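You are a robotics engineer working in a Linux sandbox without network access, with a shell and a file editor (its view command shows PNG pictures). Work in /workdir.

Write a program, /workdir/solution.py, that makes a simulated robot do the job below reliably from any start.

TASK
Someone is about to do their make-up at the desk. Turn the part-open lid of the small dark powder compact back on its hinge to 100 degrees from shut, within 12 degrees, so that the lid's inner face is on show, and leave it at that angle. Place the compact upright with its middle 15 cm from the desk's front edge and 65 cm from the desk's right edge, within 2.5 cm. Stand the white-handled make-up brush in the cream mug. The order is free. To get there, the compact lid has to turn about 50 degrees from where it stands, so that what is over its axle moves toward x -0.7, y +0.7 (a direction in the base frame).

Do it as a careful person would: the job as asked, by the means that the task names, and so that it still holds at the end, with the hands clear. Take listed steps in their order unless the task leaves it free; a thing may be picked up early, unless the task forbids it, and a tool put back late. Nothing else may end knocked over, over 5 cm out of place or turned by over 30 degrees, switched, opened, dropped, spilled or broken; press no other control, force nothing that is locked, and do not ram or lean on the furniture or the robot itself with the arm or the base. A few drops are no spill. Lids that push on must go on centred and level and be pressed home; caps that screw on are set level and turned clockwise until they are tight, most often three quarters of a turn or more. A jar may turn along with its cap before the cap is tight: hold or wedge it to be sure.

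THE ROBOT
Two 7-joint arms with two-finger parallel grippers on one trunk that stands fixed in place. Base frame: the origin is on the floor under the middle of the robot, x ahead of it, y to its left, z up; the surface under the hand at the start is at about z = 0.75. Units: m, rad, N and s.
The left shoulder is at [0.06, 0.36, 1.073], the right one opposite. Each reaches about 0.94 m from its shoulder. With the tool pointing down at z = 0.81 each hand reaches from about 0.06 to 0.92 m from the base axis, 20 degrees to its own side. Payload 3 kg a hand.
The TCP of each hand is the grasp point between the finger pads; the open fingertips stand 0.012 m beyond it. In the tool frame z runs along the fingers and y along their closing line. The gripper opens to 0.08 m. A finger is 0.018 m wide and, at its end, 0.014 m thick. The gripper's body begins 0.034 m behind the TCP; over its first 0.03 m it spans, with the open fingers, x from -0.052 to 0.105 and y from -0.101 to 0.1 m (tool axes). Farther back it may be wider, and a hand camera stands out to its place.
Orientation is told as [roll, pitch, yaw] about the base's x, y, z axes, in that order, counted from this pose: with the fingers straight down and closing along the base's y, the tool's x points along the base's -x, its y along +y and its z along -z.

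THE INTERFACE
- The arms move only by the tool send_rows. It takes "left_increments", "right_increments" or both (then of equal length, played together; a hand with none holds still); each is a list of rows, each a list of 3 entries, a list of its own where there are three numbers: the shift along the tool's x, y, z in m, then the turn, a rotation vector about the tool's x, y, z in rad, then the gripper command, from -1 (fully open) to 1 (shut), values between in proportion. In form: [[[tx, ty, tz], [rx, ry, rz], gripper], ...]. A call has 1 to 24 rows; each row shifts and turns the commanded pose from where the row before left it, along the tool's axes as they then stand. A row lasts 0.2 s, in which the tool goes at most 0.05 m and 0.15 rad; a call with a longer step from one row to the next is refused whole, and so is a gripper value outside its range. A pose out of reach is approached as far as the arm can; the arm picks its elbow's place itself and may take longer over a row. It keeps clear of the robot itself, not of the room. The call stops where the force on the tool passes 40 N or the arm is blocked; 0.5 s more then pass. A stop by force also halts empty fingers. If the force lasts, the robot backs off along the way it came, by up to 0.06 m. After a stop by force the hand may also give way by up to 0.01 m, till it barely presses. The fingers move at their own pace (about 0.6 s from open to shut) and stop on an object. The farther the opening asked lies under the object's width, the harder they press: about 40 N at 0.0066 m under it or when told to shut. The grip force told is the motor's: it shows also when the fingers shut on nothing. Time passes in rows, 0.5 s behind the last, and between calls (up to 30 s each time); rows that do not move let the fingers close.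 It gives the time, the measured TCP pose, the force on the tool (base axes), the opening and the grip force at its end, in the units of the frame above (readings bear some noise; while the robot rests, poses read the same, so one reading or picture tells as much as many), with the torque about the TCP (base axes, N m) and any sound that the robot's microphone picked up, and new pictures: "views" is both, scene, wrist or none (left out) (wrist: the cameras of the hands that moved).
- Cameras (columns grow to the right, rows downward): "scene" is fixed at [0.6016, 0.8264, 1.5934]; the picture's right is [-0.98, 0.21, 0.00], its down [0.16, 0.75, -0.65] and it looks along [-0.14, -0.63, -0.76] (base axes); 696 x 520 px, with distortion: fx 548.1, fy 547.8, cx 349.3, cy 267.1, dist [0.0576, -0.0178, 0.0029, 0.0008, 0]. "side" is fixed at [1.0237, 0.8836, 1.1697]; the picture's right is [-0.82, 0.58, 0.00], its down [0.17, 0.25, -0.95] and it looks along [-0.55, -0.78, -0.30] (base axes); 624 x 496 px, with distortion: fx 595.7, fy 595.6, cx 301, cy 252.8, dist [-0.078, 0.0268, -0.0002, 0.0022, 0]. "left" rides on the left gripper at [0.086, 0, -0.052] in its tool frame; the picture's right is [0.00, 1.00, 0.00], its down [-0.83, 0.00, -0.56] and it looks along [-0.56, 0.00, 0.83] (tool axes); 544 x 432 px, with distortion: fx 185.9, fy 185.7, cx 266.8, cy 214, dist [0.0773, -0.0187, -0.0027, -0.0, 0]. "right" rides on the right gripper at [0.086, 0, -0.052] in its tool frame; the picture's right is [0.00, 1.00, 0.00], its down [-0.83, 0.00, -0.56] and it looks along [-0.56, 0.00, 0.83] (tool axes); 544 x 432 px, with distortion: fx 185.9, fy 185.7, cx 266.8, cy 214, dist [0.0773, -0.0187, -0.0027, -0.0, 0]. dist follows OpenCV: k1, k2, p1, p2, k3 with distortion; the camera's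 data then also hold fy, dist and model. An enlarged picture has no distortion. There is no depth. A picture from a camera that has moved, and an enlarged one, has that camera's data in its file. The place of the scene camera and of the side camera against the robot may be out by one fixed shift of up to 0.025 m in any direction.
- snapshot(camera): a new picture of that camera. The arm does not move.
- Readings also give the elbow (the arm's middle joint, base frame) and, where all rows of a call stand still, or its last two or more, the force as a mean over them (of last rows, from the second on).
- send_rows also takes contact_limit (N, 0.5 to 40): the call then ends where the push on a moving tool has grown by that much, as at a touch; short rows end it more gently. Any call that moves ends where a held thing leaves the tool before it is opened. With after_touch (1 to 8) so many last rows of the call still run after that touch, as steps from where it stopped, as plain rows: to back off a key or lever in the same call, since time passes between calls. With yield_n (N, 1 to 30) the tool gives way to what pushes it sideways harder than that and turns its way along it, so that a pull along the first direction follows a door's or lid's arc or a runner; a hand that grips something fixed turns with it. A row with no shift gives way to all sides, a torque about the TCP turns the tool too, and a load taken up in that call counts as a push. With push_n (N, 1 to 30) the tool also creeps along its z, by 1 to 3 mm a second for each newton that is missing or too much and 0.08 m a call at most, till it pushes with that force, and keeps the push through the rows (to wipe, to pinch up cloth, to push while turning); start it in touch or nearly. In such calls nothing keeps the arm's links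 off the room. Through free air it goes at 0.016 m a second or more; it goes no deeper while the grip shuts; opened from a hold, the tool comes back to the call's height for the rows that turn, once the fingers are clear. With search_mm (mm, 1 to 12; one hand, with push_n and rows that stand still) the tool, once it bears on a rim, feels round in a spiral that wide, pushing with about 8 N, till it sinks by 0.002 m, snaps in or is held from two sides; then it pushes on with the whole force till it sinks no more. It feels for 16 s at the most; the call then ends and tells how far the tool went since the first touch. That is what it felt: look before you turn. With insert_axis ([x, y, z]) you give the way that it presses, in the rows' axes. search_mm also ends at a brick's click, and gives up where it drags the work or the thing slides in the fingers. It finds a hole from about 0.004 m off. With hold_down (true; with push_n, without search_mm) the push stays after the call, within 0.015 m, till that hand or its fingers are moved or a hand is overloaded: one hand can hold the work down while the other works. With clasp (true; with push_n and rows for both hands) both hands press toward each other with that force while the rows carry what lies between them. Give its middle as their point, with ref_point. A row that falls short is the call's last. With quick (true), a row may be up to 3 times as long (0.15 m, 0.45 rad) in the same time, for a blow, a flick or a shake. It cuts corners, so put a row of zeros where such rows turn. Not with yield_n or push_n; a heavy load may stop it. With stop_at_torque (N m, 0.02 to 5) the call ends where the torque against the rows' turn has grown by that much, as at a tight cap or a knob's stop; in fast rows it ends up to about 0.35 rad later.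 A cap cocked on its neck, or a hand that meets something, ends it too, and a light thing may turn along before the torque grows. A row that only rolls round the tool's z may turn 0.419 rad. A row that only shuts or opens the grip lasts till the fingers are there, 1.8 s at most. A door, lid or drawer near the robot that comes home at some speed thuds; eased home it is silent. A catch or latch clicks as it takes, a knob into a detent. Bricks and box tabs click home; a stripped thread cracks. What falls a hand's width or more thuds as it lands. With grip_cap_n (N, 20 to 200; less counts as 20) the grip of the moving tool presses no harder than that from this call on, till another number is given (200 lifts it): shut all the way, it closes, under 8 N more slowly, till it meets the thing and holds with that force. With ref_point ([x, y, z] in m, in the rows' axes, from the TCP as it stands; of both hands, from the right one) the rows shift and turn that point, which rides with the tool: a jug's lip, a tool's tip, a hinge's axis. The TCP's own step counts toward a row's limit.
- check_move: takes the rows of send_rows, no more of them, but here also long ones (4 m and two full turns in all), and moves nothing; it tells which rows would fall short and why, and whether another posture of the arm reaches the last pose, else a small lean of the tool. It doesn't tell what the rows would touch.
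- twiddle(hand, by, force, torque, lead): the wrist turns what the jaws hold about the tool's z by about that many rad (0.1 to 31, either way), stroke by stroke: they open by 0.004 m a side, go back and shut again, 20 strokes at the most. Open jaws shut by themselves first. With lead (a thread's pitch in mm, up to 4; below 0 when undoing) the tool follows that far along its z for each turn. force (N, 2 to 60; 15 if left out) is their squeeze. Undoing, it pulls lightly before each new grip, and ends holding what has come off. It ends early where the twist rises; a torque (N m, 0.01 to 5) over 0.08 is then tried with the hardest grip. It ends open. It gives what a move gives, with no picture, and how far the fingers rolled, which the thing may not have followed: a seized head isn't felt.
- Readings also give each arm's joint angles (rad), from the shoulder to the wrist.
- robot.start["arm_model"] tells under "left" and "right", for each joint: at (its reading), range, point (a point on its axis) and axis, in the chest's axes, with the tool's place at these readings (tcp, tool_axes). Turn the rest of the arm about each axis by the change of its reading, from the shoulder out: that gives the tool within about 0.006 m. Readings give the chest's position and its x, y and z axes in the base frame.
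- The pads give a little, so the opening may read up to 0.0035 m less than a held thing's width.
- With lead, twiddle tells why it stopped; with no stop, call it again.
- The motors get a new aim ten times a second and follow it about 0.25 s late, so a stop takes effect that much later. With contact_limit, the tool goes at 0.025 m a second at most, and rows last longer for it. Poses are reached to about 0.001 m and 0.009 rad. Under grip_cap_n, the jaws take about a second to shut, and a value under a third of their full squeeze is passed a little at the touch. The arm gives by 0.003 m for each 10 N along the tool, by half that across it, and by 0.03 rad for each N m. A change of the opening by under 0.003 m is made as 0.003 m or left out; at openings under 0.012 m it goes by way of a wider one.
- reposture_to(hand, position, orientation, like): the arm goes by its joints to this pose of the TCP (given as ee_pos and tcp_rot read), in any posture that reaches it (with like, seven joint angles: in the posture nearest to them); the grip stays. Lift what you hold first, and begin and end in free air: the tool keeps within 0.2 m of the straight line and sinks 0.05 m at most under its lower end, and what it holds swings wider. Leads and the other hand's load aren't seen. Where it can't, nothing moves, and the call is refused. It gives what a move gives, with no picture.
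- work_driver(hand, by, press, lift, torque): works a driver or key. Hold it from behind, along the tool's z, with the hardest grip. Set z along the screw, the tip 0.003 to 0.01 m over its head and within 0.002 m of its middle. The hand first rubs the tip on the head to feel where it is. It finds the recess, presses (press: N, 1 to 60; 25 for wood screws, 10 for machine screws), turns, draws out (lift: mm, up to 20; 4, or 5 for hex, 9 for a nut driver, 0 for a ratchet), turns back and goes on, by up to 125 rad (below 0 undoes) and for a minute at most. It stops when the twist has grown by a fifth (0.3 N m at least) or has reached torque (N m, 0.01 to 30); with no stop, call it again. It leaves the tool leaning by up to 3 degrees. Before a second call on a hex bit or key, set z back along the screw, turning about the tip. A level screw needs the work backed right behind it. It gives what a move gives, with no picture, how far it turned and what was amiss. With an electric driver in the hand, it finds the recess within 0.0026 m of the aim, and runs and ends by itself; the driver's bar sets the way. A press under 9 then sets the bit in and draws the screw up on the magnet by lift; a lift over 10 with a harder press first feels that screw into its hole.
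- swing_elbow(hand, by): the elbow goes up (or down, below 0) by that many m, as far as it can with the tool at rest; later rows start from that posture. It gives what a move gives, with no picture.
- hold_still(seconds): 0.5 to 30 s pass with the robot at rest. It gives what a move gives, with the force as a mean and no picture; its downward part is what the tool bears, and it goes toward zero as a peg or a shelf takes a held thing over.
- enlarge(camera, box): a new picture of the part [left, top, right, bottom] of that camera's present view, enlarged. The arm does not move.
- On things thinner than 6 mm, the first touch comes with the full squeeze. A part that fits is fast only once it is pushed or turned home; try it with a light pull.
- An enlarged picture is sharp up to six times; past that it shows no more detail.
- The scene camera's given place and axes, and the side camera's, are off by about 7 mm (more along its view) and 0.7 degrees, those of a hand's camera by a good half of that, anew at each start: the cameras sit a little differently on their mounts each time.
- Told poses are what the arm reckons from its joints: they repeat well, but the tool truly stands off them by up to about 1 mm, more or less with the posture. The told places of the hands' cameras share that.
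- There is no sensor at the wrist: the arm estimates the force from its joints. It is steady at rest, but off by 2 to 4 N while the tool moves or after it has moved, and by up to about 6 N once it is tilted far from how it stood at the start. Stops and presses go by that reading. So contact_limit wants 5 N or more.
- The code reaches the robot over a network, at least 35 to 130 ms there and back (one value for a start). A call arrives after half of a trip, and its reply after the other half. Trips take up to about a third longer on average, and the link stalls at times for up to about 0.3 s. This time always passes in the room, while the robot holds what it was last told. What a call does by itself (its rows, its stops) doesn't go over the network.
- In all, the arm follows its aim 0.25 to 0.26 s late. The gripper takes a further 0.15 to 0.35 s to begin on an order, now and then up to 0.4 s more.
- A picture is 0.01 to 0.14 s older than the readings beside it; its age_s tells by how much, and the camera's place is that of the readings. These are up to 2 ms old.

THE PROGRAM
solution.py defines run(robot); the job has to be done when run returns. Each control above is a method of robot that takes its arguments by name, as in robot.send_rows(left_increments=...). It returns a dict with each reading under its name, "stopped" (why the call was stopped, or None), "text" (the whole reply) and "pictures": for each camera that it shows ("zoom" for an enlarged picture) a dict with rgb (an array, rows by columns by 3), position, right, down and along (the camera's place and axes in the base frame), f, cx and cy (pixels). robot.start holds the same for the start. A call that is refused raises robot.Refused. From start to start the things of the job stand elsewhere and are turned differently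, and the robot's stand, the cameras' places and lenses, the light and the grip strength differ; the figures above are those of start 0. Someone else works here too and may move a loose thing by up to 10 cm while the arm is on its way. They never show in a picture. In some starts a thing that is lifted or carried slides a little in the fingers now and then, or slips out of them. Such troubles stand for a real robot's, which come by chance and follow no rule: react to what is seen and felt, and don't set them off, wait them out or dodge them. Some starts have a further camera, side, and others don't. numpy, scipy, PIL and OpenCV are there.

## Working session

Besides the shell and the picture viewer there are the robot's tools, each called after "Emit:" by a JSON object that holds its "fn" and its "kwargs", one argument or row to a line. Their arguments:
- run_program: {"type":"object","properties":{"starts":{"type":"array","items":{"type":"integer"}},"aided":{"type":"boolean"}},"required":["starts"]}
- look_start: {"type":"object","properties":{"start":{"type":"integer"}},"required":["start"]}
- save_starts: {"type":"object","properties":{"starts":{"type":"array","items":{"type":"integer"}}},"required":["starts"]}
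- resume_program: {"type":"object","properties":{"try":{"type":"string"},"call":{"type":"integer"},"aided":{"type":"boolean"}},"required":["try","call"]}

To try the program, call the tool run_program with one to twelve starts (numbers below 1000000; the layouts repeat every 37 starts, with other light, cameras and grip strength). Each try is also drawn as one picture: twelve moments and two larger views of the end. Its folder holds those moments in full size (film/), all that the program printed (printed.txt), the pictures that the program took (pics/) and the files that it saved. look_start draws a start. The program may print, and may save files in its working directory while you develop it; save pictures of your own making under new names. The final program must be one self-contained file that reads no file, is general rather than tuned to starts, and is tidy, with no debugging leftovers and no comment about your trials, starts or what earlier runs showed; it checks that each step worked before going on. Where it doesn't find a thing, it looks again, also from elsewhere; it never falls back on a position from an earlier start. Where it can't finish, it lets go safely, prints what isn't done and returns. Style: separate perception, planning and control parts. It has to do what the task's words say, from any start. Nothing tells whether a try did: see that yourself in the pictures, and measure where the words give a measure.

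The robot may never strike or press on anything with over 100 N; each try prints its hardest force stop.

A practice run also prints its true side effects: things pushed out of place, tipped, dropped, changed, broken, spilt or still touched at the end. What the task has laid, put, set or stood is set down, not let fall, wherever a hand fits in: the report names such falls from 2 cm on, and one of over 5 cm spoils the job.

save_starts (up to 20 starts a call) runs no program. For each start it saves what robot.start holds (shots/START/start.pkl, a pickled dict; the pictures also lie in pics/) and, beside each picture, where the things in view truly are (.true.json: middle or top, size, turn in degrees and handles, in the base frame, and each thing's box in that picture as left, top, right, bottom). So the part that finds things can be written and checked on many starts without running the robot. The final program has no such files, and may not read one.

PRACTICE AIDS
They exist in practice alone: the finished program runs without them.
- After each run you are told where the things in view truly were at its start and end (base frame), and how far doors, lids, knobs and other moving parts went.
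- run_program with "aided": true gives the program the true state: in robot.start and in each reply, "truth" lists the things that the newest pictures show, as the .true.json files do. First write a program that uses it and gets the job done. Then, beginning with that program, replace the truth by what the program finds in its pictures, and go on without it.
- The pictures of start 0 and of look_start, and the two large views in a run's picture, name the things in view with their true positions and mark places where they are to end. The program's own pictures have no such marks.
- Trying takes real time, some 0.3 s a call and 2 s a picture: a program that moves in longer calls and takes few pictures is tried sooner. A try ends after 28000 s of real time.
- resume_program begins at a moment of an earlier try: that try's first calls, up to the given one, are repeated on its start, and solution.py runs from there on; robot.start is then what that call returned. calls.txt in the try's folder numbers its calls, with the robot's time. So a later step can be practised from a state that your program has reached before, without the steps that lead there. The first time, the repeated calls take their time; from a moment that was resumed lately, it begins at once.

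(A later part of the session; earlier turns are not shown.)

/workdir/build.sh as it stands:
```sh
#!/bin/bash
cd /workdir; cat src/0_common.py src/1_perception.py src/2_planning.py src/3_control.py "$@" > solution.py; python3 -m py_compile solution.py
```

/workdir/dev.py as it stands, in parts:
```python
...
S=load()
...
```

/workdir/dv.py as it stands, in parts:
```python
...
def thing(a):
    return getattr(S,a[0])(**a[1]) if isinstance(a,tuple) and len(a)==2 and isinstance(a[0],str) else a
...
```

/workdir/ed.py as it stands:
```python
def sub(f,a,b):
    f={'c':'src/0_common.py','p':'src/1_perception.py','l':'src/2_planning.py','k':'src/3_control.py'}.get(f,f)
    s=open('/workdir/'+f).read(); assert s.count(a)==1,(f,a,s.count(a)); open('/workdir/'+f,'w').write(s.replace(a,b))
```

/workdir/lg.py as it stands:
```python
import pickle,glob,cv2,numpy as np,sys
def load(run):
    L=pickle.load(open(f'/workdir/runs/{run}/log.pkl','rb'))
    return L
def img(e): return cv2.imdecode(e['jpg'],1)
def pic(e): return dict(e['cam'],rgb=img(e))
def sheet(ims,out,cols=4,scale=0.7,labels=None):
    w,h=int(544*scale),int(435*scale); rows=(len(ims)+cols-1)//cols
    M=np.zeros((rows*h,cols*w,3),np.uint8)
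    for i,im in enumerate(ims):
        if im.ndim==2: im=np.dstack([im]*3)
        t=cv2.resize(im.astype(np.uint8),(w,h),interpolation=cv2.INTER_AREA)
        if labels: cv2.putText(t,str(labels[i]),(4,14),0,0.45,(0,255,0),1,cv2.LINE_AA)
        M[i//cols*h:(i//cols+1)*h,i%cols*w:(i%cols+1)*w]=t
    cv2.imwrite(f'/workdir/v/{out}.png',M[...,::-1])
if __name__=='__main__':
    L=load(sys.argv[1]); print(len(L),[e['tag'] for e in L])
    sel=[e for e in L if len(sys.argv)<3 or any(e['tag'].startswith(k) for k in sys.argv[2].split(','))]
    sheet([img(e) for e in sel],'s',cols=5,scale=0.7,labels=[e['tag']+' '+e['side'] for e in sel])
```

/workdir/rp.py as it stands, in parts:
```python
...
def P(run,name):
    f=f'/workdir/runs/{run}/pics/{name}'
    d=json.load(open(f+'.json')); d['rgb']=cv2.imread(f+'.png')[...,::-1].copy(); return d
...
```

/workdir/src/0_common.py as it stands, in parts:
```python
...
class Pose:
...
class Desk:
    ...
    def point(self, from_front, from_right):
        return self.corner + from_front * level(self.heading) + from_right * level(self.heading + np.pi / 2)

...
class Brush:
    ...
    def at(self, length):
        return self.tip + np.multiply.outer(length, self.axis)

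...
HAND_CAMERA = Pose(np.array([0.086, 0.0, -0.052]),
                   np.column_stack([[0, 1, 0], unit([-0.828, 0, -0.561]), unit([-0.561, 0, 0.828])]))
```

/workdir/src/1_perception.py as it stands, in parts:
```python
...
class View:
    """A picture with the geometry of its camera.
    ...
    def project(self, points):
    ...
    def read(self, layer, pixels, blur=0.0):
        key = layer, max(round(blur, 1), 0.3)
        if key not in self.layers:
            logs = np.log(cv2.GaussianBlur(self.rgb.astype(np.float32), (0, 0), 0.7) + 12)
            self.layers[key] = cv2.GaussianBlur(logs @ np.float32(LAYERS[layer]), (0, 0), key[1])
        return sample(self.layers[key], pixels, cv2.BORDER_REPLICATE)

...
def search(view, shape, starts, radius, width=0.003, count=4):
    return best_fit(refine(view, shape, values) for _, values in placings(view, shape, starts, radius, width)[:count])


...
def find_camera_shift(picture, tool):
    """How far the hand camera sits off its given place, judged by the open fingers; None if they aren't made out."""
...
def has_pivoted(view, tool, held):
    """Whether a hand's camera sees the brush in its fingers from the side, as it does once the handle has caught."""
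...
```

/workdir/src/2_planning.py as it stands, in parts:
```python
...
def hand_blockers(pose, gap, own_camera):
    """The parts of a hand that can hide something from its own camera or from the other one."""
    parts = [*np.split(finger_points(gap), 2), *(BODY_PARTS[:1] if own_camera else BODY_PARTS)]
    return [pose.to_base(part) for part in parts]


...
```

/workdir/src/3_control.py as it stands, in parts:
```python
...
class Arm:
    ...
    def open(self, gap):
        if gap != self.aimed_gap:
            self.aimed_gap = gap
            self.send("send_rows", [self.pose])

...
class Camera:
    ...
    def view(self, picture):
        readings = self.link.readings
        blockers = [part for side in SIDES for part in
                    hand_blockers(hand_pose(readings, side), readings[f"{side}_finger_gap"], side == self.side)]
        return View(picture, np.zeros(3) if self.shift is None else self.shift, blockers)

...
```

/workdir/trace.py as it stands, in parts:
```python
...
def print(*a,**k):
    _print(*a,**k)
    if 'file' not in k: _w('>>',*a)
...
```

View /workdir/v/s.png

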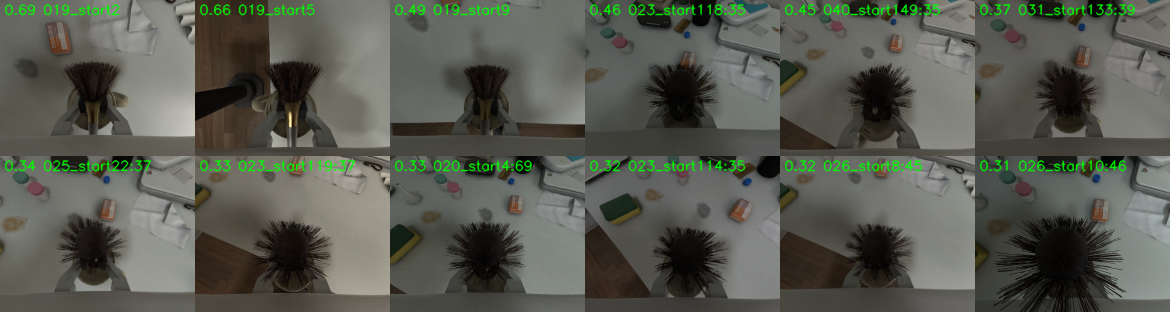

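```bash
cd /workdir && python3 - <<'EOF'
from ed import sub
sub('p','''    return search(view, shape, [(pivot, 0.0) for pivot in np.arange(-1.4, -0.4, 0.07)], 0.0, 0.002).match > 0.36
''','''    fit = search(view, shape, [(pivot, 0.0) for pivot in np.arange(-1.4, -0.4, 0.07)], 0.0, 0.002)
    ferrule, bristles = (np.median(view.read("yellow", view.project(fit.thing.at(np.linspace(start, end, 9)))))
                         for start, end in ((0.085, 0.125), (0.145, 0.16)))
    return fit.match > 0.36 and ferrule - bristles > 0.1
''')
EOF
cat > q9.py <<'EOF'
from rp import *
from lg import sheet
def tool_of(p):
    ax=np.column_stack([p[k] for k in('right','down','along')])@S.HAND_CAMERA.axes.T
    return S.Pose(np.array(p['position'])-ax@S.HAND_CAMERA.point,ax)
D=pickle.load(open('v/piv.pkl','rb')); held=S.Brush(*D[0][3])
print([n for n,p,s,h,t in D if S.has_pivoted(S.View(p,s,S.hand_blockers(tool_of(p),.018,True)),tool_of(p),S.Brush(*h))])
ims=[];lab=[]
for run in ('020_start5','020_start2','020_start9','020_start27'):
    d='runs/'+run; fs=sorted(f for f in os.listdir(d+'/pics') if f.endswith(('left.png','right.png')) and not f.startswith('000'))
    print(run,len(fs),[l for l in open(d+'/notes.txt') if 'pivot' in l])
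    for f in fs:
        p=P(run,f[:-4]); t=tool_of(p)
        if t.point[2]<0.93 and abs(t.axes[2,2])<0.75 and int(f[:3])<70:
            f0=P(run,[g for g in fs if g.endswith(f[4:])][0][:-4]); s=S.find_camera_shift(f0,tool_of(f0))
            v=S.View(p,s,S.hand_blockers(t,.018,True)); keep=S.search; got=[]
            S.search=lambda *a:(got.append(keep(*a)),got[-1])[1]; r=S.has_pivoted(v,t,held); S.search=keep
            b=got[0].thing; rd=lambda a,z:np.median(v.read('yellow',v.project(b.at(np.linspace(a,z,9)))))
            print('  ',f,t.point[2].round(3),r,'%.2f %.2f'%(got[0].match,rd(.085,.125)-rd(.145,.16))); ims.append(p['rgb']); lab.append(run+f)
if ims: sheet(ims,'s',cols=6,scale=.36,labels=lab)
EOF
python3 q9.py
```

```text
['019_start2', '019_start5', '019_start9']
020_start5 41 ['[34 49s] pivot check 0.71\n', '[79 120s] pivot check 0.12\n']
020_start2 23 ['[37 58s] pivot check 0.67\n', '[82 134s] pivot check 0.16\n']
020_start9 27 ['[33 52s] pivot check 0.59\n', '[76 128s] pivot check 0.19\n']
020_start27 28 ['[34 50s] pivot check 0.59\n', '[80 123s] pivot check 0.17\n']
```

```bash
cd /workdir && ls runs/020_start2/pics | grep png | head -30 | tr '\n' ' '; sed -n 28,40p runs/020_start2/calls.txt | tr '\n' ';'; python3 - <<'EOF'
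from rp import *
for f in sorted(os.listdir('runs/020_start2/pics')):
    if f.endswith(('left.png','right.png')) and int(f[:3])<60:
        p=P('020_start2',f[:-4]); ax=np.column_stack([p[k] for k in('right','down','along')])@S.HAND_CAMERA.axes.T
        print(f,(np.array(p['position'])-ax@S.HAND_CAMERA.point).round(3),ax[2,2].round(2))
EOF
cat fault2.py | head -30
```

```text
000_left.png 000_right.png 000_scene.png 000_side.png 005_left.png 006_right.png 007_zoom.png 009_zoom.png 010_zoom.png 011_zoom.png 012_zoom.png 013_zoom.png 014_zoom.png 015_zoom.png 024_zoom.png 025_left.png 029_left.png 041_zoom.png 044_zoom.png 045_left.png 065_left.png 066_right.png 067_zoom.png 068_zoom.png 069_zoom.png 070_zoom.png 079_zoom.png 080_left.png 084_left.png 095_zoom.png 28 41.8 s hold_still;29 44.1 s send_rows;30 44.6 s check_move;31 49.9 s send_rows;32 50.2 s check_move;33 52.0 s send_rows;34 52.2 s enlarge;35 57.9 s send_rows;36 58.0 s enlarge;37 58.4 s snapshot;38 61.1 s send_rows;39 62.1 s check_move;40 66.6 s send_rows;000_left.png [0.629 0.252 1.134] -1.0
000_right.png [ 0.541 -0.304  1.11 ] -1.0
005_left.png [0.619 0.269 1.068] -0.92
006_right.png [ 0.619 -0.33   1.069] -0.92
025_left.png [0.479 0.107 0.92 ] -1.0
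029_left.png [0.505 0.14  0.831] -0.9
045_left.png [0.678 0.256 0.862] -0.84

_H=[]
def _grab(arm,held,tag):
    p=arm.link.call('snapshot',camera=arm.side)['pictures'][arm.side]
    _H.append(dict(tag=tag,pic=p,shift=arm.camera.shift,pose=(arm.pose.point,arm.pose.axes),gap=arm.gap,held=(held.tip,held.axis),truth=dict(TR)))
    _p.dump(_H,open('held.pkl','wb'))
_lift2=_lift
def _lift(self,*a):
    arm,held,back=_lift2(self,*a); _F['held']=held; _grab(arm,held,'lifted'); return arm,held,back
_sd2=Job.set_down
def sd2(self,arm,*a):
    _grab(arm,_F['held'],'over'); r=_sd2(self,arm,*a); _grab(arm,_F['held'],'down'); return r
Job.set_down=sd2
Job.open_steps=lambda self:[self.stand_brush] if not self.tries else []
Job.survey=lambda self:_survey(self) if not self.tries else None
_init3=Job.__init__
def init3(self,robot):
    _init3(self,robot)
    if _F['mode']!=3: _F['mode']=9
Job.__init__=init3
```

```bash
cd /workdir && sed -i 's/if t.point\[2\]<0.93 and abs(t.axes\[2,2\])<0.75 and int(f\[:3\])<70:/if 0.85<t.point[2]<0.88 and int(f[:3])<60:/' q9.py && python3 q9.py
```

```text
['019_start2', '019_start5', '019_start9']
020_start5 41 ['[34 49s] pivot check 0.71\n', '[79 120s] pivot check 0.12\n']
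   041_left.png 0.862 True 0.70 0.20
020_start2 23 ['[37 58s] pivot check 0.67\n', '[82 134s] pivot check 0.16\n']
   045_left.png 0.862 True 0.74 0.31
020_start9 27 ['[33 52s] pivot check 0.59\n', '[76 128s] pivot check 0.19\n']
   041_right.png 0.863 True 0.61 0.27
020_start27 28 ['[34 50s] pivot check 0.59\n', '[80 123s] pivot check 0.17\n']
   041_left.png 0.862 True 0.65 0.25
```

View /workdir/v/s.png

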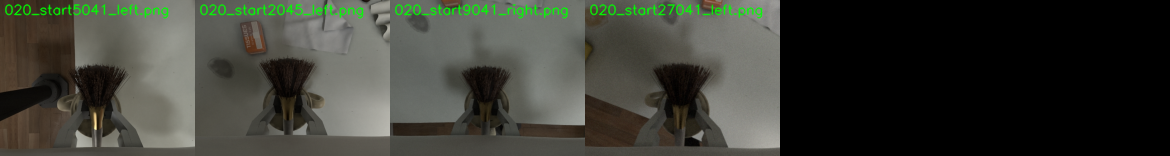

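```bash
cd /workdir && python3 - <<'EOF'
from ed import sub
sub('p','''    """Whether a hand's camera sees the brush in its fingers from the side, as it does once the handle has caught."""
''','''    """Whether a hand's camera sees the brush in its fingers from the side, with its gold ferrule.

    It does once the handle has caught on something; otherwise it sees only the bristles, end on.
    """
''')
EOF
./build.sh && awk 'length>120{print FILENAME": "FNR}' solution.py; diff good_v3.py solution.py
```

```text
643c643,646
<     """Whether a hand's camera sees the brush in its fingers from the side, as it does once the handle has caught."""
---
>     """Whether a hand's camera sees the brush in its fingers from the side, with its gold ferrule.
> 
>     It does once the handle has caught on something; otherwise it sees only the bristles, end on.
>     """
649c652,655
<     return search(view, shape, [(pivot, 0.0) for pivot in np.arange(-1.4, -0.4, 0.07)], 0.0, 0.002).match > 0.36
---
>     fit = search(view, shape, [(pivot, 0.0) for pivot in np.arange(-1.4, -0.4, 0.07)], 0.0, 0.002)
>     ferrule, bristles = (np.median(view.read("yellow", view.project(fit.thing.at(np.linspace(start, end, 9)))))
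>                          for start, end in ((0.085, 0.125), (0.145, 0.16)))
>     return fit.match > 0.36 and ferrule - bristles > 0.1
```

Emit:
{"fn": "run_program", "kwargs": {
  "starts": [160,161,162,163,164,165,166,167,168,169,170,171]
}}

```text
start 160: the program ran to its end; ended at 181 s after 115 calls; force stops 0; side effects: none; picture: runs/041_start160/film.png
truly, at the start (base frame, m): compact lid middle [0.748, -0.087, 0.791], turned to 49.9 degrees (shut 0.0, open 115.0); powder compact middle [0.762, -0.09, 0.757], turned 77.0 degrees; desk front top [0.67, -0.12, 0.75], turned -90.0 degrees; makeup brush middle [0.637, 0.041, 0.766], turned -174.0 degrees; mug middle [0.722, 0.193, 0.797], turned 72.0 degrees; bedside cabinet middle [1.198, -0.918, 0.25], turned -90.0 degrees
truly, at the end (base frame, m): compact lid middle [0.65, -0.095, 0.794], turned to 102.5 degrees (shut 0.0, open 115.0); powder compact middle [0.691, -0.103, 0.757], turned 79.0 degrees; desk front top [0.67, -0.12, 0.75], turned -90.0 degrees; makeup brush middle [0.73, 0.174, 0.834], turned -1.0 degrees; mug middle [0.722, 0.193, 0.797], turned 73.0 degrees; bedside cabinet middle [1.198, -0.918, 0.25], turned -90.0 degrees; pocket tissue pack middle [0.918, 0.302, 0.761], turned 10.0 degrees; left desk drawer middle [0.74, 0.246, 0.649], slid to 0.0 (shut 0.0, open 0.35); right desk drawer middle [0.74, -0.403, 0.649], slid to 0.0 (shut 0.0, open 0.35); sponge middle [0.63, 0.59, 0.766]
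truly, parts that move: compact lid turns from 0 (shut) to 115 (open) degrees: 49.9 at the start, 49.8 to 102.5 on the way, 102.5 at the end; right desk drawer slides from 0 (shut) to 350 (open) mm: 0 at the start, 0 to 0 on the way, 0 at the end; left desk drawer slides from 0 (shut) to 350 (open) mm: 0 at the start, 0 to 0 on the way, 0 at the end; laptop lid turns from 0 (shut) to 135 (open) degrees: -0 at the start, -0 to -0 on the way, -0 at the end
stand_brush: done
turn_lid: done
carry_compact: there is no grasp on the compact
draw_compact: done
The job is done.

start 161: the program ran to its end; ended at 339 s after 227 calls; force stops 0; side effects: none; picture: runs/041_start161/film.png
truly, at the start (base frame, m): compact lid middle [0.714, -0.264, 0.791], turned to 49.9 degrees (shut 0.0, open 115.0); powder compact middle [0.702, -0.258, 0.757], turned -115.0 degrees; desk front top [0.62, -0.07, 0.75], turned -90.0 degrees; makeup brush middle [0.546, -0.021, 0.766], turned -74.0 degrees; mug middle [0.698, 0.334, 0.797], turned 34.0 degrees; bedside cabinet middle [1.148, -0.868, 0.25], turned -90.0 degrees
truly, at the end (base frame, m): compact lid middle [0.675, -0.073, 0.794], turned to 104.7 degrees (shut 0.0, open 115.0); powder compact middle [0.638, -0.053, 0.757], turned -117.0 degrees; desk front top [0.62, -0.07, 0.75], turned -90.0 degrees; makeup brush middle [0.694, 0.331, 0.834], turned 27.0 degrees; mug middle [0.698, 0.334, 0.797], turned 34.0 degrees; bedside cabinet middle [1.148, -0.868, 0.25], turned -90.0 degrees; pocket tissue pack middle [0.868, 0.352, 0.761], turned 10.0 degrees; right desk drawer middle [0.69, -0.353, 0.649], slid to 0.0 (shut 0.0, open 0.35); left desk drawer middle [0.69, 0.296, 0.649], slid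 to 0.0 (shut 0.0, open 0.35); tissue middle [0.908, 0.179, 0.754], its own corners [[0.86, 0.279, 0.75], [0.829, 0.093, 0.754], [0.888, 0.162, 0.761], [0.997, 0.254, 0.751]], 85% lying open
truly, parts that move: compact lid turns from 0 (shut) to 115 (open) degrees: 49.9 at the start, 49.9 to 110.7 on the way, 104.7 at the end; left desk drawer slides from 0 (shut) to 350 (open) mm: 0 at the start, 0 to 0 on the way, 0 at the end; right desk drawer slides from 0 (shut) to 350 (open) mm: 0 at the start, 0 to 0 on the way, 0 at the end; sprayer button slides from 0 (shut) to 4 (open) mm: -0 at the start, -0 to -0 on the way, -0 at the end; hand soap pump slides from 0 (shut) to 13 (open) mm: -0 at the start, -0 to -0 on the way, -0 at the end
stand_brush: done
turn_lid: the compact is not where it was
turn_lid: done
turn_lid: seen from close by, the compact calls for other steps
carry_compact: the compact slipped out of the fingers
turn_lid: done
carry_compact: the compact slipped out of the fingers
carry_compact: done
The job is done.

start 162: the program ran to its end; ended at 270 s after 161 calls; force stops 0; side effects: none; picture: runs/041_start162/film.png
truly, at the start (base frame, m): compact lid middle [0.753, -0.046, 0.791], turned to 49.9 degrees (shut 0.0, open 115.0); powder compact middle [0.739, -0.046, 0.757], turned -88.0 degrees; desk front top [0.62, -0.12, 0.75], turned -90.0 degrees; makeup brush middle [0.719, -0.19, 0.766], turned 83.0 degrees; mug middle [0.746, 0.184, 0.797], turned -73.0 degrees; bedside cabinet middle [1.148, -0.918, 0.25], turned -90.0 degrees
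truly, at the end (base frame, m): compact lid middle [0.674, -0.117, 0.794], turned to 102.7 degrees (shut 0.0, open 115.0); powder compact middle [0.636, -0.101, 0.757], turned -114.0 degrees; desk front top [0.62, -0.12, 0.75], turned -90.0 degrees; makeup brush middle [0.754, 0.203, 0.834], turned -2.0 degrees; mug middle [0.746, 0.184, 0.797], turned -73.0 degrees; bedside cabinet middle [1.148, -0.918, 0.25], turned -90.0 degrees; pocket tissue pack middle [0.868, 0.302, 0.761], turned 10.0 degrees; left desk drawer middle [0.69, 0.246, 0.649], slid to 0.0 (shut 0.0, open 0.35); right desk drawer middle [0.69, -0.403, 0.649], slid to 0.0 (shut 0.0, open 0.35); sponge middle [0.58, 0.59, 0.766]
truly, parts that move: compact lid turns from 0 (shut) to 115 (open) degrees: 49.9 at the start, 49.6 to 102.7 on the way, 102.7 at the end; left desk drawer slides from 0 (shut) to 350 (open) mm: 0 at the start, 0 to 0 on the way, 0 at the end; right desk drawer slides from 0 (shut) to 350 (open) mm: 0 at the start, 0 to 0 on the way, 0 at the end; laptop lid turns from 0 (shut) to 135 (open) degrees: -0 at the start, -0 to -0 on the way, -0 at the end
stand_brush: there is no grasp on the brush
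shift_brush: done
stand_brush: done
turn_lid: done
carry_compact: the compact is not where it was
carry_compact: there is no grasp on the compact
draw_compact: done
The job is done.

start 163: the program ran to its end; ended at 192 s after 114 calls; force stops 0; side effects: none; picture: runs/041_start163/film.png
truly, at the start (base frame, m): compact lid middle [0.778, -0.112, 0.791], turned to 49.9 degrees (shut 0.0, open 115.0); powder compact middle [0.79, -0.105, 0.757], turned 117.0 degrees; desk front top [0.67, -0.07, 0.75], turned -90.0 degrees; makeup brush middle [0.743, 0.095, 0.766], turned -157.0 degrees; mug middle [0.604, 0.347, 0.797], turned -102.0 degrees; bedside cabinet middle [1.198, -0.868, 0.25], turned -90.0 degrees
truly, at the end (base frame, m): compact lid middle [0.651, -0.072, 0.794], turned to 102.9 degrees (shut 0.0, open 115.0); powder compact middle [0.689, -0.054, 0.757], turned 116.0 degrees; desk front top [0.67, -0.07, 0.75], turned -90.0 degrees; makeup brush middle [0.619, 0.371, 0.834], turned 25.0 degrees; mug middle [0.604, 0.347, 0.797], turned -102.0 degrees; bedside cabinet middle [1.198, -0.868, 0.25], turned -90.0 degrees; pocket tissue pack middle [0.918, 0.352, 0.761], turned 10.0 degrees; left desk drawer middle [0.74, 0.296, 0.649], slid to 0.0 (shut 0.0, open 0.35); right desk drawer middle [0.74, -0.353, 0.649], slid to 0.0 (shut 0.0, open 0.35); tissue middle [0.958, 0.179, 0.754], its own corners [[0.91, 0.279, 0.75], [0.879, 0.093, 0.754], [0.938, 0.162, 0.761], [1.047, 0.254, 0.751]], 85% lying open
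truly, parts that move: compact lid turns from 0 (shut) to 115 (open) degrees: 49.9 at the start, 49.4 to 102.9 on the way, 102.9 at the end; left desk drawer slides from 0 (shut) to 350 (open) mm: 0 at the start, 0 to 0 on the way, 0 at the end; right desk drawer slides from 0 (shut) to 350 (open) mm: 0 at the start, 0 to 0 on the way, 0 at the end; laptop lid turns from 0 (shut) to 135 (open) degrees: -0 at the start, -0 to -0 on the way, -0 at the end; sprayer button slides from 0 (shut) to 4 (open) mm: -0 at the start, -0 to -0 on the way, -0 at the end
stand_brush: done
turn_lid: done
carry_compact: there is no grasp on the compact
draw_compact: done
The job is done.

start 164: the program ran to its end; ended at 229 s after 140 calls; force stops 0; side effects: none; picture: runs/041_start164/film.png
truly, at the start (base frame, m): compact lid middle [0.677, -0.328, 0.791], turned to 49.9 degrees (shut 0.0, open 115.0); powder compact middle [0.691, -0.331, 0.757], turned 78.0 degrees; desk front top [0.62, -0.12, 0.75], turned -90.0 degrees; makeup brush middle [0.612, -0.026, 0.766], turned -1.0 degrees; mug middle [0.677, 0.301, 0.797], turned 128.0 degrees; bedside cabinet middle [1.148, -0.918, 0.25], turned -90.0 degrees
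truly, at the end (base frame, m): compact lid middle [0.6, -0.084, 0.794], turned to 100.0 degrees (shut 0.0, open 115.0); powder compact middle [0.638, -0.096, 0.757], turned 73.0 degrees; desk front top [0.62, -0.12, 0.75], turned -90.0 degrees; makeup brush middle [0.699, 0.293, 0.834], turned 21.0 degrees; mug middle [0.677, 0.301, 0.797], turned 128.0 degrees; bedside cabinet middle [1.148, -0.918, 0.25], turned -90.0 degrees; pocket tissue pack middle [0.868, 0.302, 0.761], turned 10.0 degrees; left desk drawer middle [0.69, 0.246, 0.649], slid to 0.0 (shut 0.0, open 0.35); right desk drawer middle [0.69, -0.403, 0.649], slid to 0.0 (shut 0.0, open 0.35); sponge middle [0.58, 0.59, 0.766]
truly, parts that move: compact lid turns from 0 (shut) to 115 (open) degrees: 49.9 at the start, 49.8 to 100.4 on the way, 100 at the end; left desk drawer slides from 0 (shut) to 350 (open) mm: 0 at the start, 0 to 0 on the way, 0 at the end; right desk drawer slides from 0 (shut) to 350 (open) mm: 0 at the start, 0 to 0 on the way, 0 at the end; hand soap pump slides from 0 (shut) to 13 (open) mm: -0 at the start, -0 to -0 on the way, -0 at the end; sprayer button slides from 0 (shut) to 4 (open) mm: -0 at the start, -0 to -0 on the way, -0 at the end
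stand_brush: done
turn_lid: done
carry_compact: the compact slipped out of the fingers
carry_compact: done
The job is done.

start 165: the program ran to its end; ended at 166 s after 109 calls; force stops 0; side effects: none; picture: runs/041_start165/film.png
truly, at the start (base frame, m): compact lid middle [0.754, -0.002, 0.791], turned to 49.9 degrees (shut 0.0, open 115.0); powder compact middle [0.751, 0.012, 0.757], turned -169.0 degrees; desk front top [0.67, -0.07, 0.75], turned -90.0 degrees; makeup brush middle [0.709, 0.118, 0.766], turned 177.0 degrees; mug middle [0.759, 0.236, 0.797], turned -55.0 degrees
truly, at the end (base frame, m): compact lid middle [0.697, -0.088, 0.795], turned to 98.8 degrees (shut 0.0, open 115.0); powder compact middle [0.69, -0.049, 0.757], turned -170.0 degrees; desk front top [0.67, -0.07, 0.75], turned -90.0 degrees; makeup brush middle [0.761, 0.25, 0.834], turned 0.0 degrees; mug middle [0.759, 0.236, 0.797], turned -55.0 degrees; bedside cabinet middle [1.198, -0.868, 0.25], turned -90.0 degrees; pocket tissue pack middle [0.918, 0.352, 0.761], turned 10.0 degrees; left desk drawer middle [0.74, 0.296, 0.649], slid to 0.0 (shut 0.0, open 0.35); right desk drawer middle [0.74, -0.353, 0.649], slid to 0.0 (shut 0.0, open 0.35); tissue middle [0.958, 0.179, 0.754], its own corners [[0.91, 0.279, 0.75], [0.879, 0.093, 0.754], [0.938, 0.162, 0.761], [1.047, 0.254, 0.751]], 85% lying open
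truly, parts that move: compact lid turns from 0 (shut) to 115 (open) degrees: 49.9 at the start, 49.8 to 98.8 on the way, 98.8 at the end; right desk drawer slides from 0 (shut) to 350 (open) mm: 0 at the start, 0 to 0 on the way, 0 at the end; left desk drawer slides from 0 (shut) to 350 (open) mm: 0 at the start, 0 to 0 on the way, 0 at the end; laptop lid turns from 0 (shut) to 135 (open) degrees: -0 at the start, -0 to -0 on the way, -0 at the end
stand_brush: done
turn_lid: done
carry_compact: done
The job is done.

start 166: the program ran to its end; ended at 171 s after 124 calls; force stops 0; side effects: none; picture: runs/041_start166/film.png
truly, at the start (base frame, m): compact lid middle [0.72, -0.236, 0.791], turned to 49.9 degrees (shut 0.0, open 115.0); powder compact middle [0.708, -0.243, 0.757], turned -58.0 degrees; desk front top [0.62, -0.02, 0.75], turned -90.0 degrees; makeup brush middle [0.73, 0.006, 0.766], turned -79.0 degrees; mug middle [0.563, 0.281, 0.797], turned 50.0 degrees; bedside cabinet middle [1.148, -0.818, 0.25], turned -90.0 degrees
truly, at the end (base frame, m): compact lid middle [0.674, 0.014, 0.795], turned to 97.0 degrees (shut 0.0, open 115.0); powder compact middle [0.639, -0.001, 0.757], turned -67.0 degrees; desk front top [0.62, -0.02, 0.75], turned -90.0 degrees; makeup brush middle [0.564, 0.264, 0.833], turned 2.0 degrees; mug middle [0.563, 0.281, 0.797], turned 50.0 degrees; bedside cabinet middle [1.148, -0.818, 0.25], turned -90.0 degrees; pocket tissue pack middle [0.868, 0.402, 0.761], turned 10.0 degrees; tissue middle [0.908, 0.229, 0.754], its own corners [[0.86, 0.329, 0.75], [0.829, 0.143, 0.754], [0.888, 0.212, 0.761], [0.997, 0.304, 0.751]], 85% lying open
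truly, parts that move: compact lid turns from 0 (shut) to 115 (open) degrees: 49.9 at the start, 49.9 to 97.5 on the way, 97 at the end; left desk drawer slides from 0 (shut) to 350 (open) mm: 0 at the start, 0 to 0 on the way, 0 at the end; right desk drawer slides from 0 (shut) to 350 (open) mm: 0 at the start, 0 to 0 on the way, 0 at the end; laptop lid turns from 0 (shut) to 135 (open) degrees: -0 at the start, -0 to -0 on the way, -0 at the end; sprayer button slides from 0 (shut) to 4 (open) mm: -0 at the start, -0 to -0 on the way, -0 at the end; hand soap pump slides from 0 (shut) to 13 (open) mm: -0 at the start, -0 to -0 on the way, -0 at the end
stand_brush: done
turn_lid: done
carry_compact: the compact is not where it was
carry_compact: done
The job is done.

start 167: the program ran to its end; ended at 152 s after 102 calls; force stops 0; side effects: none; picture: runs/041_start167/film.png
truly, at the start (base frame, m): compact lid middle [0.64, 0.042, 0.791], turned to 49.9 degrees (shut 0.0, open 115.0); powder compact middle [0.632, 0.031, 0.757], turned -36.0 degrees; desk front top [0.57, -0.07, 0.75], turned -90.0 degrees; makeup brush middle [0.544, 0.201, 0.766], turned -98.0 degrees; mug middle [0.601, 0.348, 0.797], turned 3.0 degrees; left desk drawer middle [0.64, 0.296, 0.649], slid to 0.0 (shut 0.0, open 0.35)
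truly, at the end (base frame, m): compact lid middle [0.615, -0.015, 0.794], turned to 100.7 degrees (shut 0.0, open 115.0); powder compact middle [0.591, -0.047, 0.757], turned -37.0 degrees; desk front top [0.57, -0.07, 0.75], turned -90.0 degrees; makeup brush middle [0.59, 0.358, 0.834], turned 47.0 degrees; mug middle [0.601, 0.348, 0.797], turned 3.0 degrees; bedside cabinet middle [1.098, -0.868, 0.25], turned -90.0 degrees; pocket tissue pack middle [0.818, 0.352, 0.761], turned 10.0 degrees; right desk drawer middle [0.64, -0.353, 0.649], slid to 0.0 (shut 0.0, open 0.35); left desk drawer middle [0.64, 0.296, 0.649], slid to 0.0 (shut 0.0, open 0.35); tissue middle [0.858, 0.179, 0.754], its own corners [[0.81, 0.279, 0.75], [0.779, 0.093, 0.754], [0.838, 0.162, 0.761], [0.947, 0.254, 0.751]], 85% lying open
truly, parts that move: compact lid turns from 0 (shut) to 115 (open) degrees: 49.9 at the start, 49.7 to 100.7 on the way, 100.7 at the end; left desk drawer slides from 0 (shut) to 350 (open) mm: 0 at the start, 0 to 0 on the way, 0 at the end; right desk drawer slides from 0 (shut) to 350 (open) mm: 0 at the start, 0 to 0 on the way, 0 at the end; hand soap pump slides from 0 (shut) to 13 (open) mm: -0 at the start, -0 to -0 on the way, -0 at the end; laptop lid turns from 0 (shut) to 135 (open) degrees: -0 at the start, -0 to -0 on the way, -0 at the end
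stand_brush: done
turn_lid: done
carry_compact: done
The job is done.

start 168: the program ran to its end; ended at 245 s after 177 calls; force stops 0; side effects: none; picture: runs/041_start168/film.png
truly, at the start (base frame, m): compact lid middle [0.715, -0.25, 0.791], turned to 49.9 degrees (shut 0.0, open 115.0); powder compact middle [0.701, -0.248, 0.757], turned -99.0 degrees; desk front top [0.67, -0.07, 0.75], turned -90.0 degrees; makeup brush middle [0.774, -0.001, 0.766], turned 75.0 degrees; mug middle [0.696, 0.301, 0.797], turned 155.0 degrees; bedside cabinet middle [1.198, -0.868, 0.25], turned -90.0 degrees
truly, at the end (base frame, m): compact lid middle [0.727, -0.048, 0.794], turned to 102.6 degrees (shut 0.0, open 115.0); powder compact middle [0.686, -0.041, 0.757], turned -99.0 degrees; desk front top [0.67, -0.07, 0.75], turned -90.0 degrees; makeup brush middle [0.724, 0.299, 0.834], turned 25.0 degrees; mug middle [0.696, 0.301, 0.797], turned 155.0 degrees; bedside cabinet middle [1.198, -0.868, 0.25], turned -90.0 degrees; pocket tissue pack middle [0.918, 0.352, 0.761], turned 10.0 degrees; left desk drawer middle [0.74, 0.296, 0.649], slid to 0.0 (shut 0.0, open 0.35); right desk drawer middle [0.74, -0.353, 0.649], slid to 0.0 (shut 0.0, open 0.35); tissue middle [0.958, 0.179, 0.754], its own corners [[0.91, 0.279, 0.75], [0.879, 0.093, 0.754], [0.938, 0.162, 0.761], [1.047, 0.254, 0.751]], 85% lying open
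truly, parts that move: compact lid turns from 0 (shut) to 115 (open) degrees: 49.9 at the start, 49.8 to 102.6 on the way, 102.6 at the end; left desk drawer slides from 0 (shut) to 350 (open) mm: 0 at the start, 0 to 0 on the way, 0 at the end; right desk drawer slides from 0 (shut) to 350 (open) mm: 0 at the start, 0 to 0 on the way, 0 at the end; laptop lid turns from 0 (shut) to 135 (open) degrees: -0 at the start, -0 to -0 on the way, -0 at the end; sprayer button slides from 0 (shut) to 4 (open) mm: -0 at the start, -0 to -0 on the way, -0 at the end; hand soap pump slides from 0 (shut) to 13 (open) mm: -0 at the start, -0 to -0 on the way, -0 at the end
stand_brush: done
turn_lid: done
carry_compact: seen from close by, the compact calls for other steps
turn_lid: done
carry_compact: the compact slipped out of the fingers
carry_compact: done
The job is done.

start 169: the program ran to its end; ended at 205 s after 139 calls; force stops 0; side effects: none; picture: runs/041_start169/film.png
truly, at the start (base frame, m): compact lid middle [0.626, -0.134, 0.791], turned to 49.9 degrees (shut 0.0, open 115.0); powder compact middle [0.632, -0.146, 0.757], turned 26.0 degrees; desk front top [0.57, -0.07, 0.75], turned -90.0 degrees; makeup brush middle [0.486, 0.033, 0.766], turned 76.0 degrees; mug middle [0.511, 0.207, 0.797], turned 85.0 degrees; bedside cabinet middle [1.098, -0.868, 0.25], turned -90.0 degrees
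truly, at the end (base frame, m): compact lid middle [0.566, -0.014, 0.795], turned to 99.6 degrees (shut 0.0, open 115.0); powder compact middle [0.584, -0.05, 0.757], turned 26.0 degrees; desk front top [0.57, -0.07, 0.75], turned -90.0 degrees; makeup brush middle [0.521, 0.191, 0.834], turned 8.0 degrees; mug middle [0.511, 0.207, 0.797], turned 85.0 degrees; bedside cabinet middle [1.098, -0.868, 0.25], turned -90.0 degrees; pocket tissue pack middle [0.818, 0.352, 0.761], turned 10.0 degrees; right desk drawer middle [0.64, -0.353, 0.649], slid to 0.0 (shut 0.0, open 0.35); left desk drawer middle [0.64, 0.296, 0.649], slid to 0.0 (shut 0.0, open 0.35); tissue middle [0.858, 0.179, 0.754], its own corners [[0.81, 0.279, 0.75], [0.779, 0.093, 0.754], [0.838, 0.162, 0.761], [0.947, 0.254, 0.751]], 85% lying open
truly, parts that move: compact lid turns from 0 (shut) to 115 (open) degrees: 49.9 at the start, 49.7 to 99.6 on the way, 99.6 at the end; right desk drawer slides from 0 (shut) to 350 (open) mm: 0 at the start, 0 to 0 on the way, 0 at the end; hand soap pump slides from 0 (shut) to 13 (open) mm: -0 at the start, -0 to -0 on the way, -0 at the end; left desk drawer slides from 0 (shut) to 350 (open) mm: 0 at the start, 0 to 0 on the way, 0 at the end; sprayer button slides from 0 (shut) to 4 (open) mm: -0 at the start, -0 to -0 on the way, -0 at the end
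stand_brush: there is no grasp on the brush
shift_brush: done
stand_brush: done
turn_lid: done
carry_compact: done
The job is done.

start 170: the program ran to its end; ended at 212 s after 138 calls; force stops 0; side effects: none; picture: runs/041_start170/film.png
truly, at the start (base frame, m): compact lid middle [0.761, -0.033, 0.791], turned to 49.9 degrees (shut 0.0, open 115.0); powder compact middle [0.756, -0.02, 0.757], turned -158.0 degrees; desk front top [0.67, -0.07, 0.75], turned -90.0 degrees; makeup brush middle [0.682, 0.191, 0.766], turned -21.0 degrees; mug middle [0.751, 0.319, 0.797], turned -97.0 degrees; bedside cabinet middle [1.198, -0.868, 0.25], turned -90.0 degrees
truly, at the end (base frame, m): compact lid middle [0.702, -0.086, 0.795], turned to 97.2 degrees (shut 0.0, open 115.0); powder compact middle [0.691, -0.049, 0.757], turned -163.0 degrees; desk front top [0.67, -0.07, 0.75], turned -90.0 degrees; makeup brush middle [0.764, 0.343, 0.834], turned 22.0 degrees; mug middle [0.751, 0.319, 0.797], turned -97.0 degrees; bedside cabinet middle [1.198, -0.868, 0.25], turned -90.0 degrees; pocket tissue pack middle [0.918, 0.352, 0.761], turned 10.0 degrees; right desk drawer middle [0.74, -0.353, 0.649], slid to 0.0 (shut 0.0, open 0.35); left desk drawer middle [0.74, 0.296, 0.649], slid to 0.0 (shut 0.0, open 0.35); tissue middle [0.958, 0.179, 0.754], its own corners [[0.91, 0.279, 0.75], [0.879, 0.093, 0.754], [0.938, 0.162, 0.761], [1.047, 0.254, 0.751]], 85% lying open
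truly, parts that move: compact lid turns from 0 (shut) to 115 (open) degrees: 49.9 at the start, 49.6 to 97.2 on the way, 97.2 at the end; right desk drawer slides from 0 (shut) to 350 (open) mm: 0 at the start, 0 to 0 on the way, 0 at the end; left desk drawer slides from 0 (shut) to 350 (open) mm: 0 at the start, 0 to 0 on the way, 0 at the end; laptop lid turns from 0 (shut) to 135 (open) degrees: -0 at the start, -0 to -0 on the way, -0 at the end; sprayer button slides from 0 (shut) to 4 (open) mm: -0 at the start, -0 to -0 on the way, -0 at the end
stand_brush: done
turn_lid: the compact is not where it was
turn_lid: no plan can be reached
draw_compact: done
turn_lid: done
The job is done.

start 171: the program ran to its end; ended at 171 s after 109 calls; force stops 0; side effects: none; picture: runs/041_start171/film.png
truly, at the start (base frame, m): compact lid middle [0.727, -0.107, 0.791], turned to 49.9 degrees (shut 0.0, open 115.0); powder compact middle [0.721, -0.094, 0.757], turned -154.0 degrees; desk front top [0.62, -0.07, 0.75], turned -90.0 degrees; makeup brush middle [0.639, 0.174, 0.766], turned 118.0 degrees; mug middle [0.633, 0.378, 0.797], turned 128.0 degrees; bedside cabinet middle [1.148, -0.868, 0.25], turned -90.0 degrees; right desk drawer middle [0.69, -0.353, 0.649], slid to 0.0 (shut 0.0, open 0.35)
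truly, at the end (base frame, m): compact lid middle [0.656, -0.083, 0.795], turned to 97.6 degrees (shut 0.0, open 115.0); powder compact middle [0.639, -0.048, 0.757], turned -154.0 degrees; desk front top [0.62, -0.07, 0.75], turned -90.0 degrees; makeup brush middle [0.655, 0.369, 0.834], turned 24.0 degrees; mug middle [0.633, 0.378, 0.797], turned 128.0 degrees; bedside cabinet middle [1.148, -0.868, 0.25], turned -90.0 degrees; pocket tissue pack middle [0.868, 0.352, 0.761], turned 10.0 degrees; right desk drawer middle [0.69, -0.353, 0.649], slid to 0.0 (shut 0.0, open 0.35); left desk drawer middle [0.69, 0.296, 0.649], slid to 0.0 (shut 0.0, open 0.35); tissue middle [0.908, 0.179, 0.754], its own corners [[0.86, 0.279, 0.75], [0.829, 0.093, 0.754], [0.888, 0.162, 0.761], [0.997, 0.254, 0.751]], 85% lying open
truly, parts that move: compact lid turns from 0 (shut) to 115 (open) degrees: 49.9 at the start, 49.8 to 97.6 on the way, 97.6 at the end; right desk drawer slides from 0 (shut) to 350 (open) mm: 0 at the start, 0 to 0 on the way, 0 at the end; left desk drawer slides from 0 (shut) to 350 (open) mm: 0 at the start, 0 to 0 on the way, 0 at the end; sprayer button slides from 0 (shut) to 4 (open) mm: -0 at the start, -0 to -0 on the way, -0 at the end; laptop lid turns from 0 (shut) to 135 (open) degrees: -0 at the start, -0 to -0 on the way, -0 at the end
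stand_brush: done
turn_lid: done
carry_compact: done
The job is done.
```

```bash
cd /workdir && cp solution.py good_v4.py && python -m py_compile solution.py && wc -l solution.py && cat src/0_common.py src/1_perception.py src/2_planning.py src/3_control.py | diff -q - solution.py; grep -nE "truth|open\(|imwrite|\.save\(|pickle|TODO|debug" solution.py; ls -lt | head
```

```text
1679 solution.py
1241:    def open(self, gap):
1352:                arm.open(OPEN_GAP)
1474:        arm.open(plan.gap)
1476:        arm.open(plan.gap)
1501:            arm.open(gap)
1504:        arm.open(gap)
total 680
drwxr-xr-x   2 agent agent  4096 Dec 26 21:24 __pycache__
-rw-r--r--   1 agent agent 79401 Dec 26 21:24 good_v4.py
drwxr-xr-x 205 agent agent  4096 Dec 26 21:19 runs
-rw-r--r--   1 agent agent 79401 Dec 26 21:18 solution.py
-rw-r--r--   1 agent agent  1373 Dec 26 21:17 q9.py
drwxr-xr-x   2 agent agent  4096 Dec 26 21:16 v
-rw-r--r--   1 agent agent  1874 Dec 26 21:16 q8.py
-rw-r--r--   1 agent agent  1029 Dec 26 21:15 q7.py
-rw-r--r--   1 agent agent  1249 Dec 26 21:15 q6.py
```

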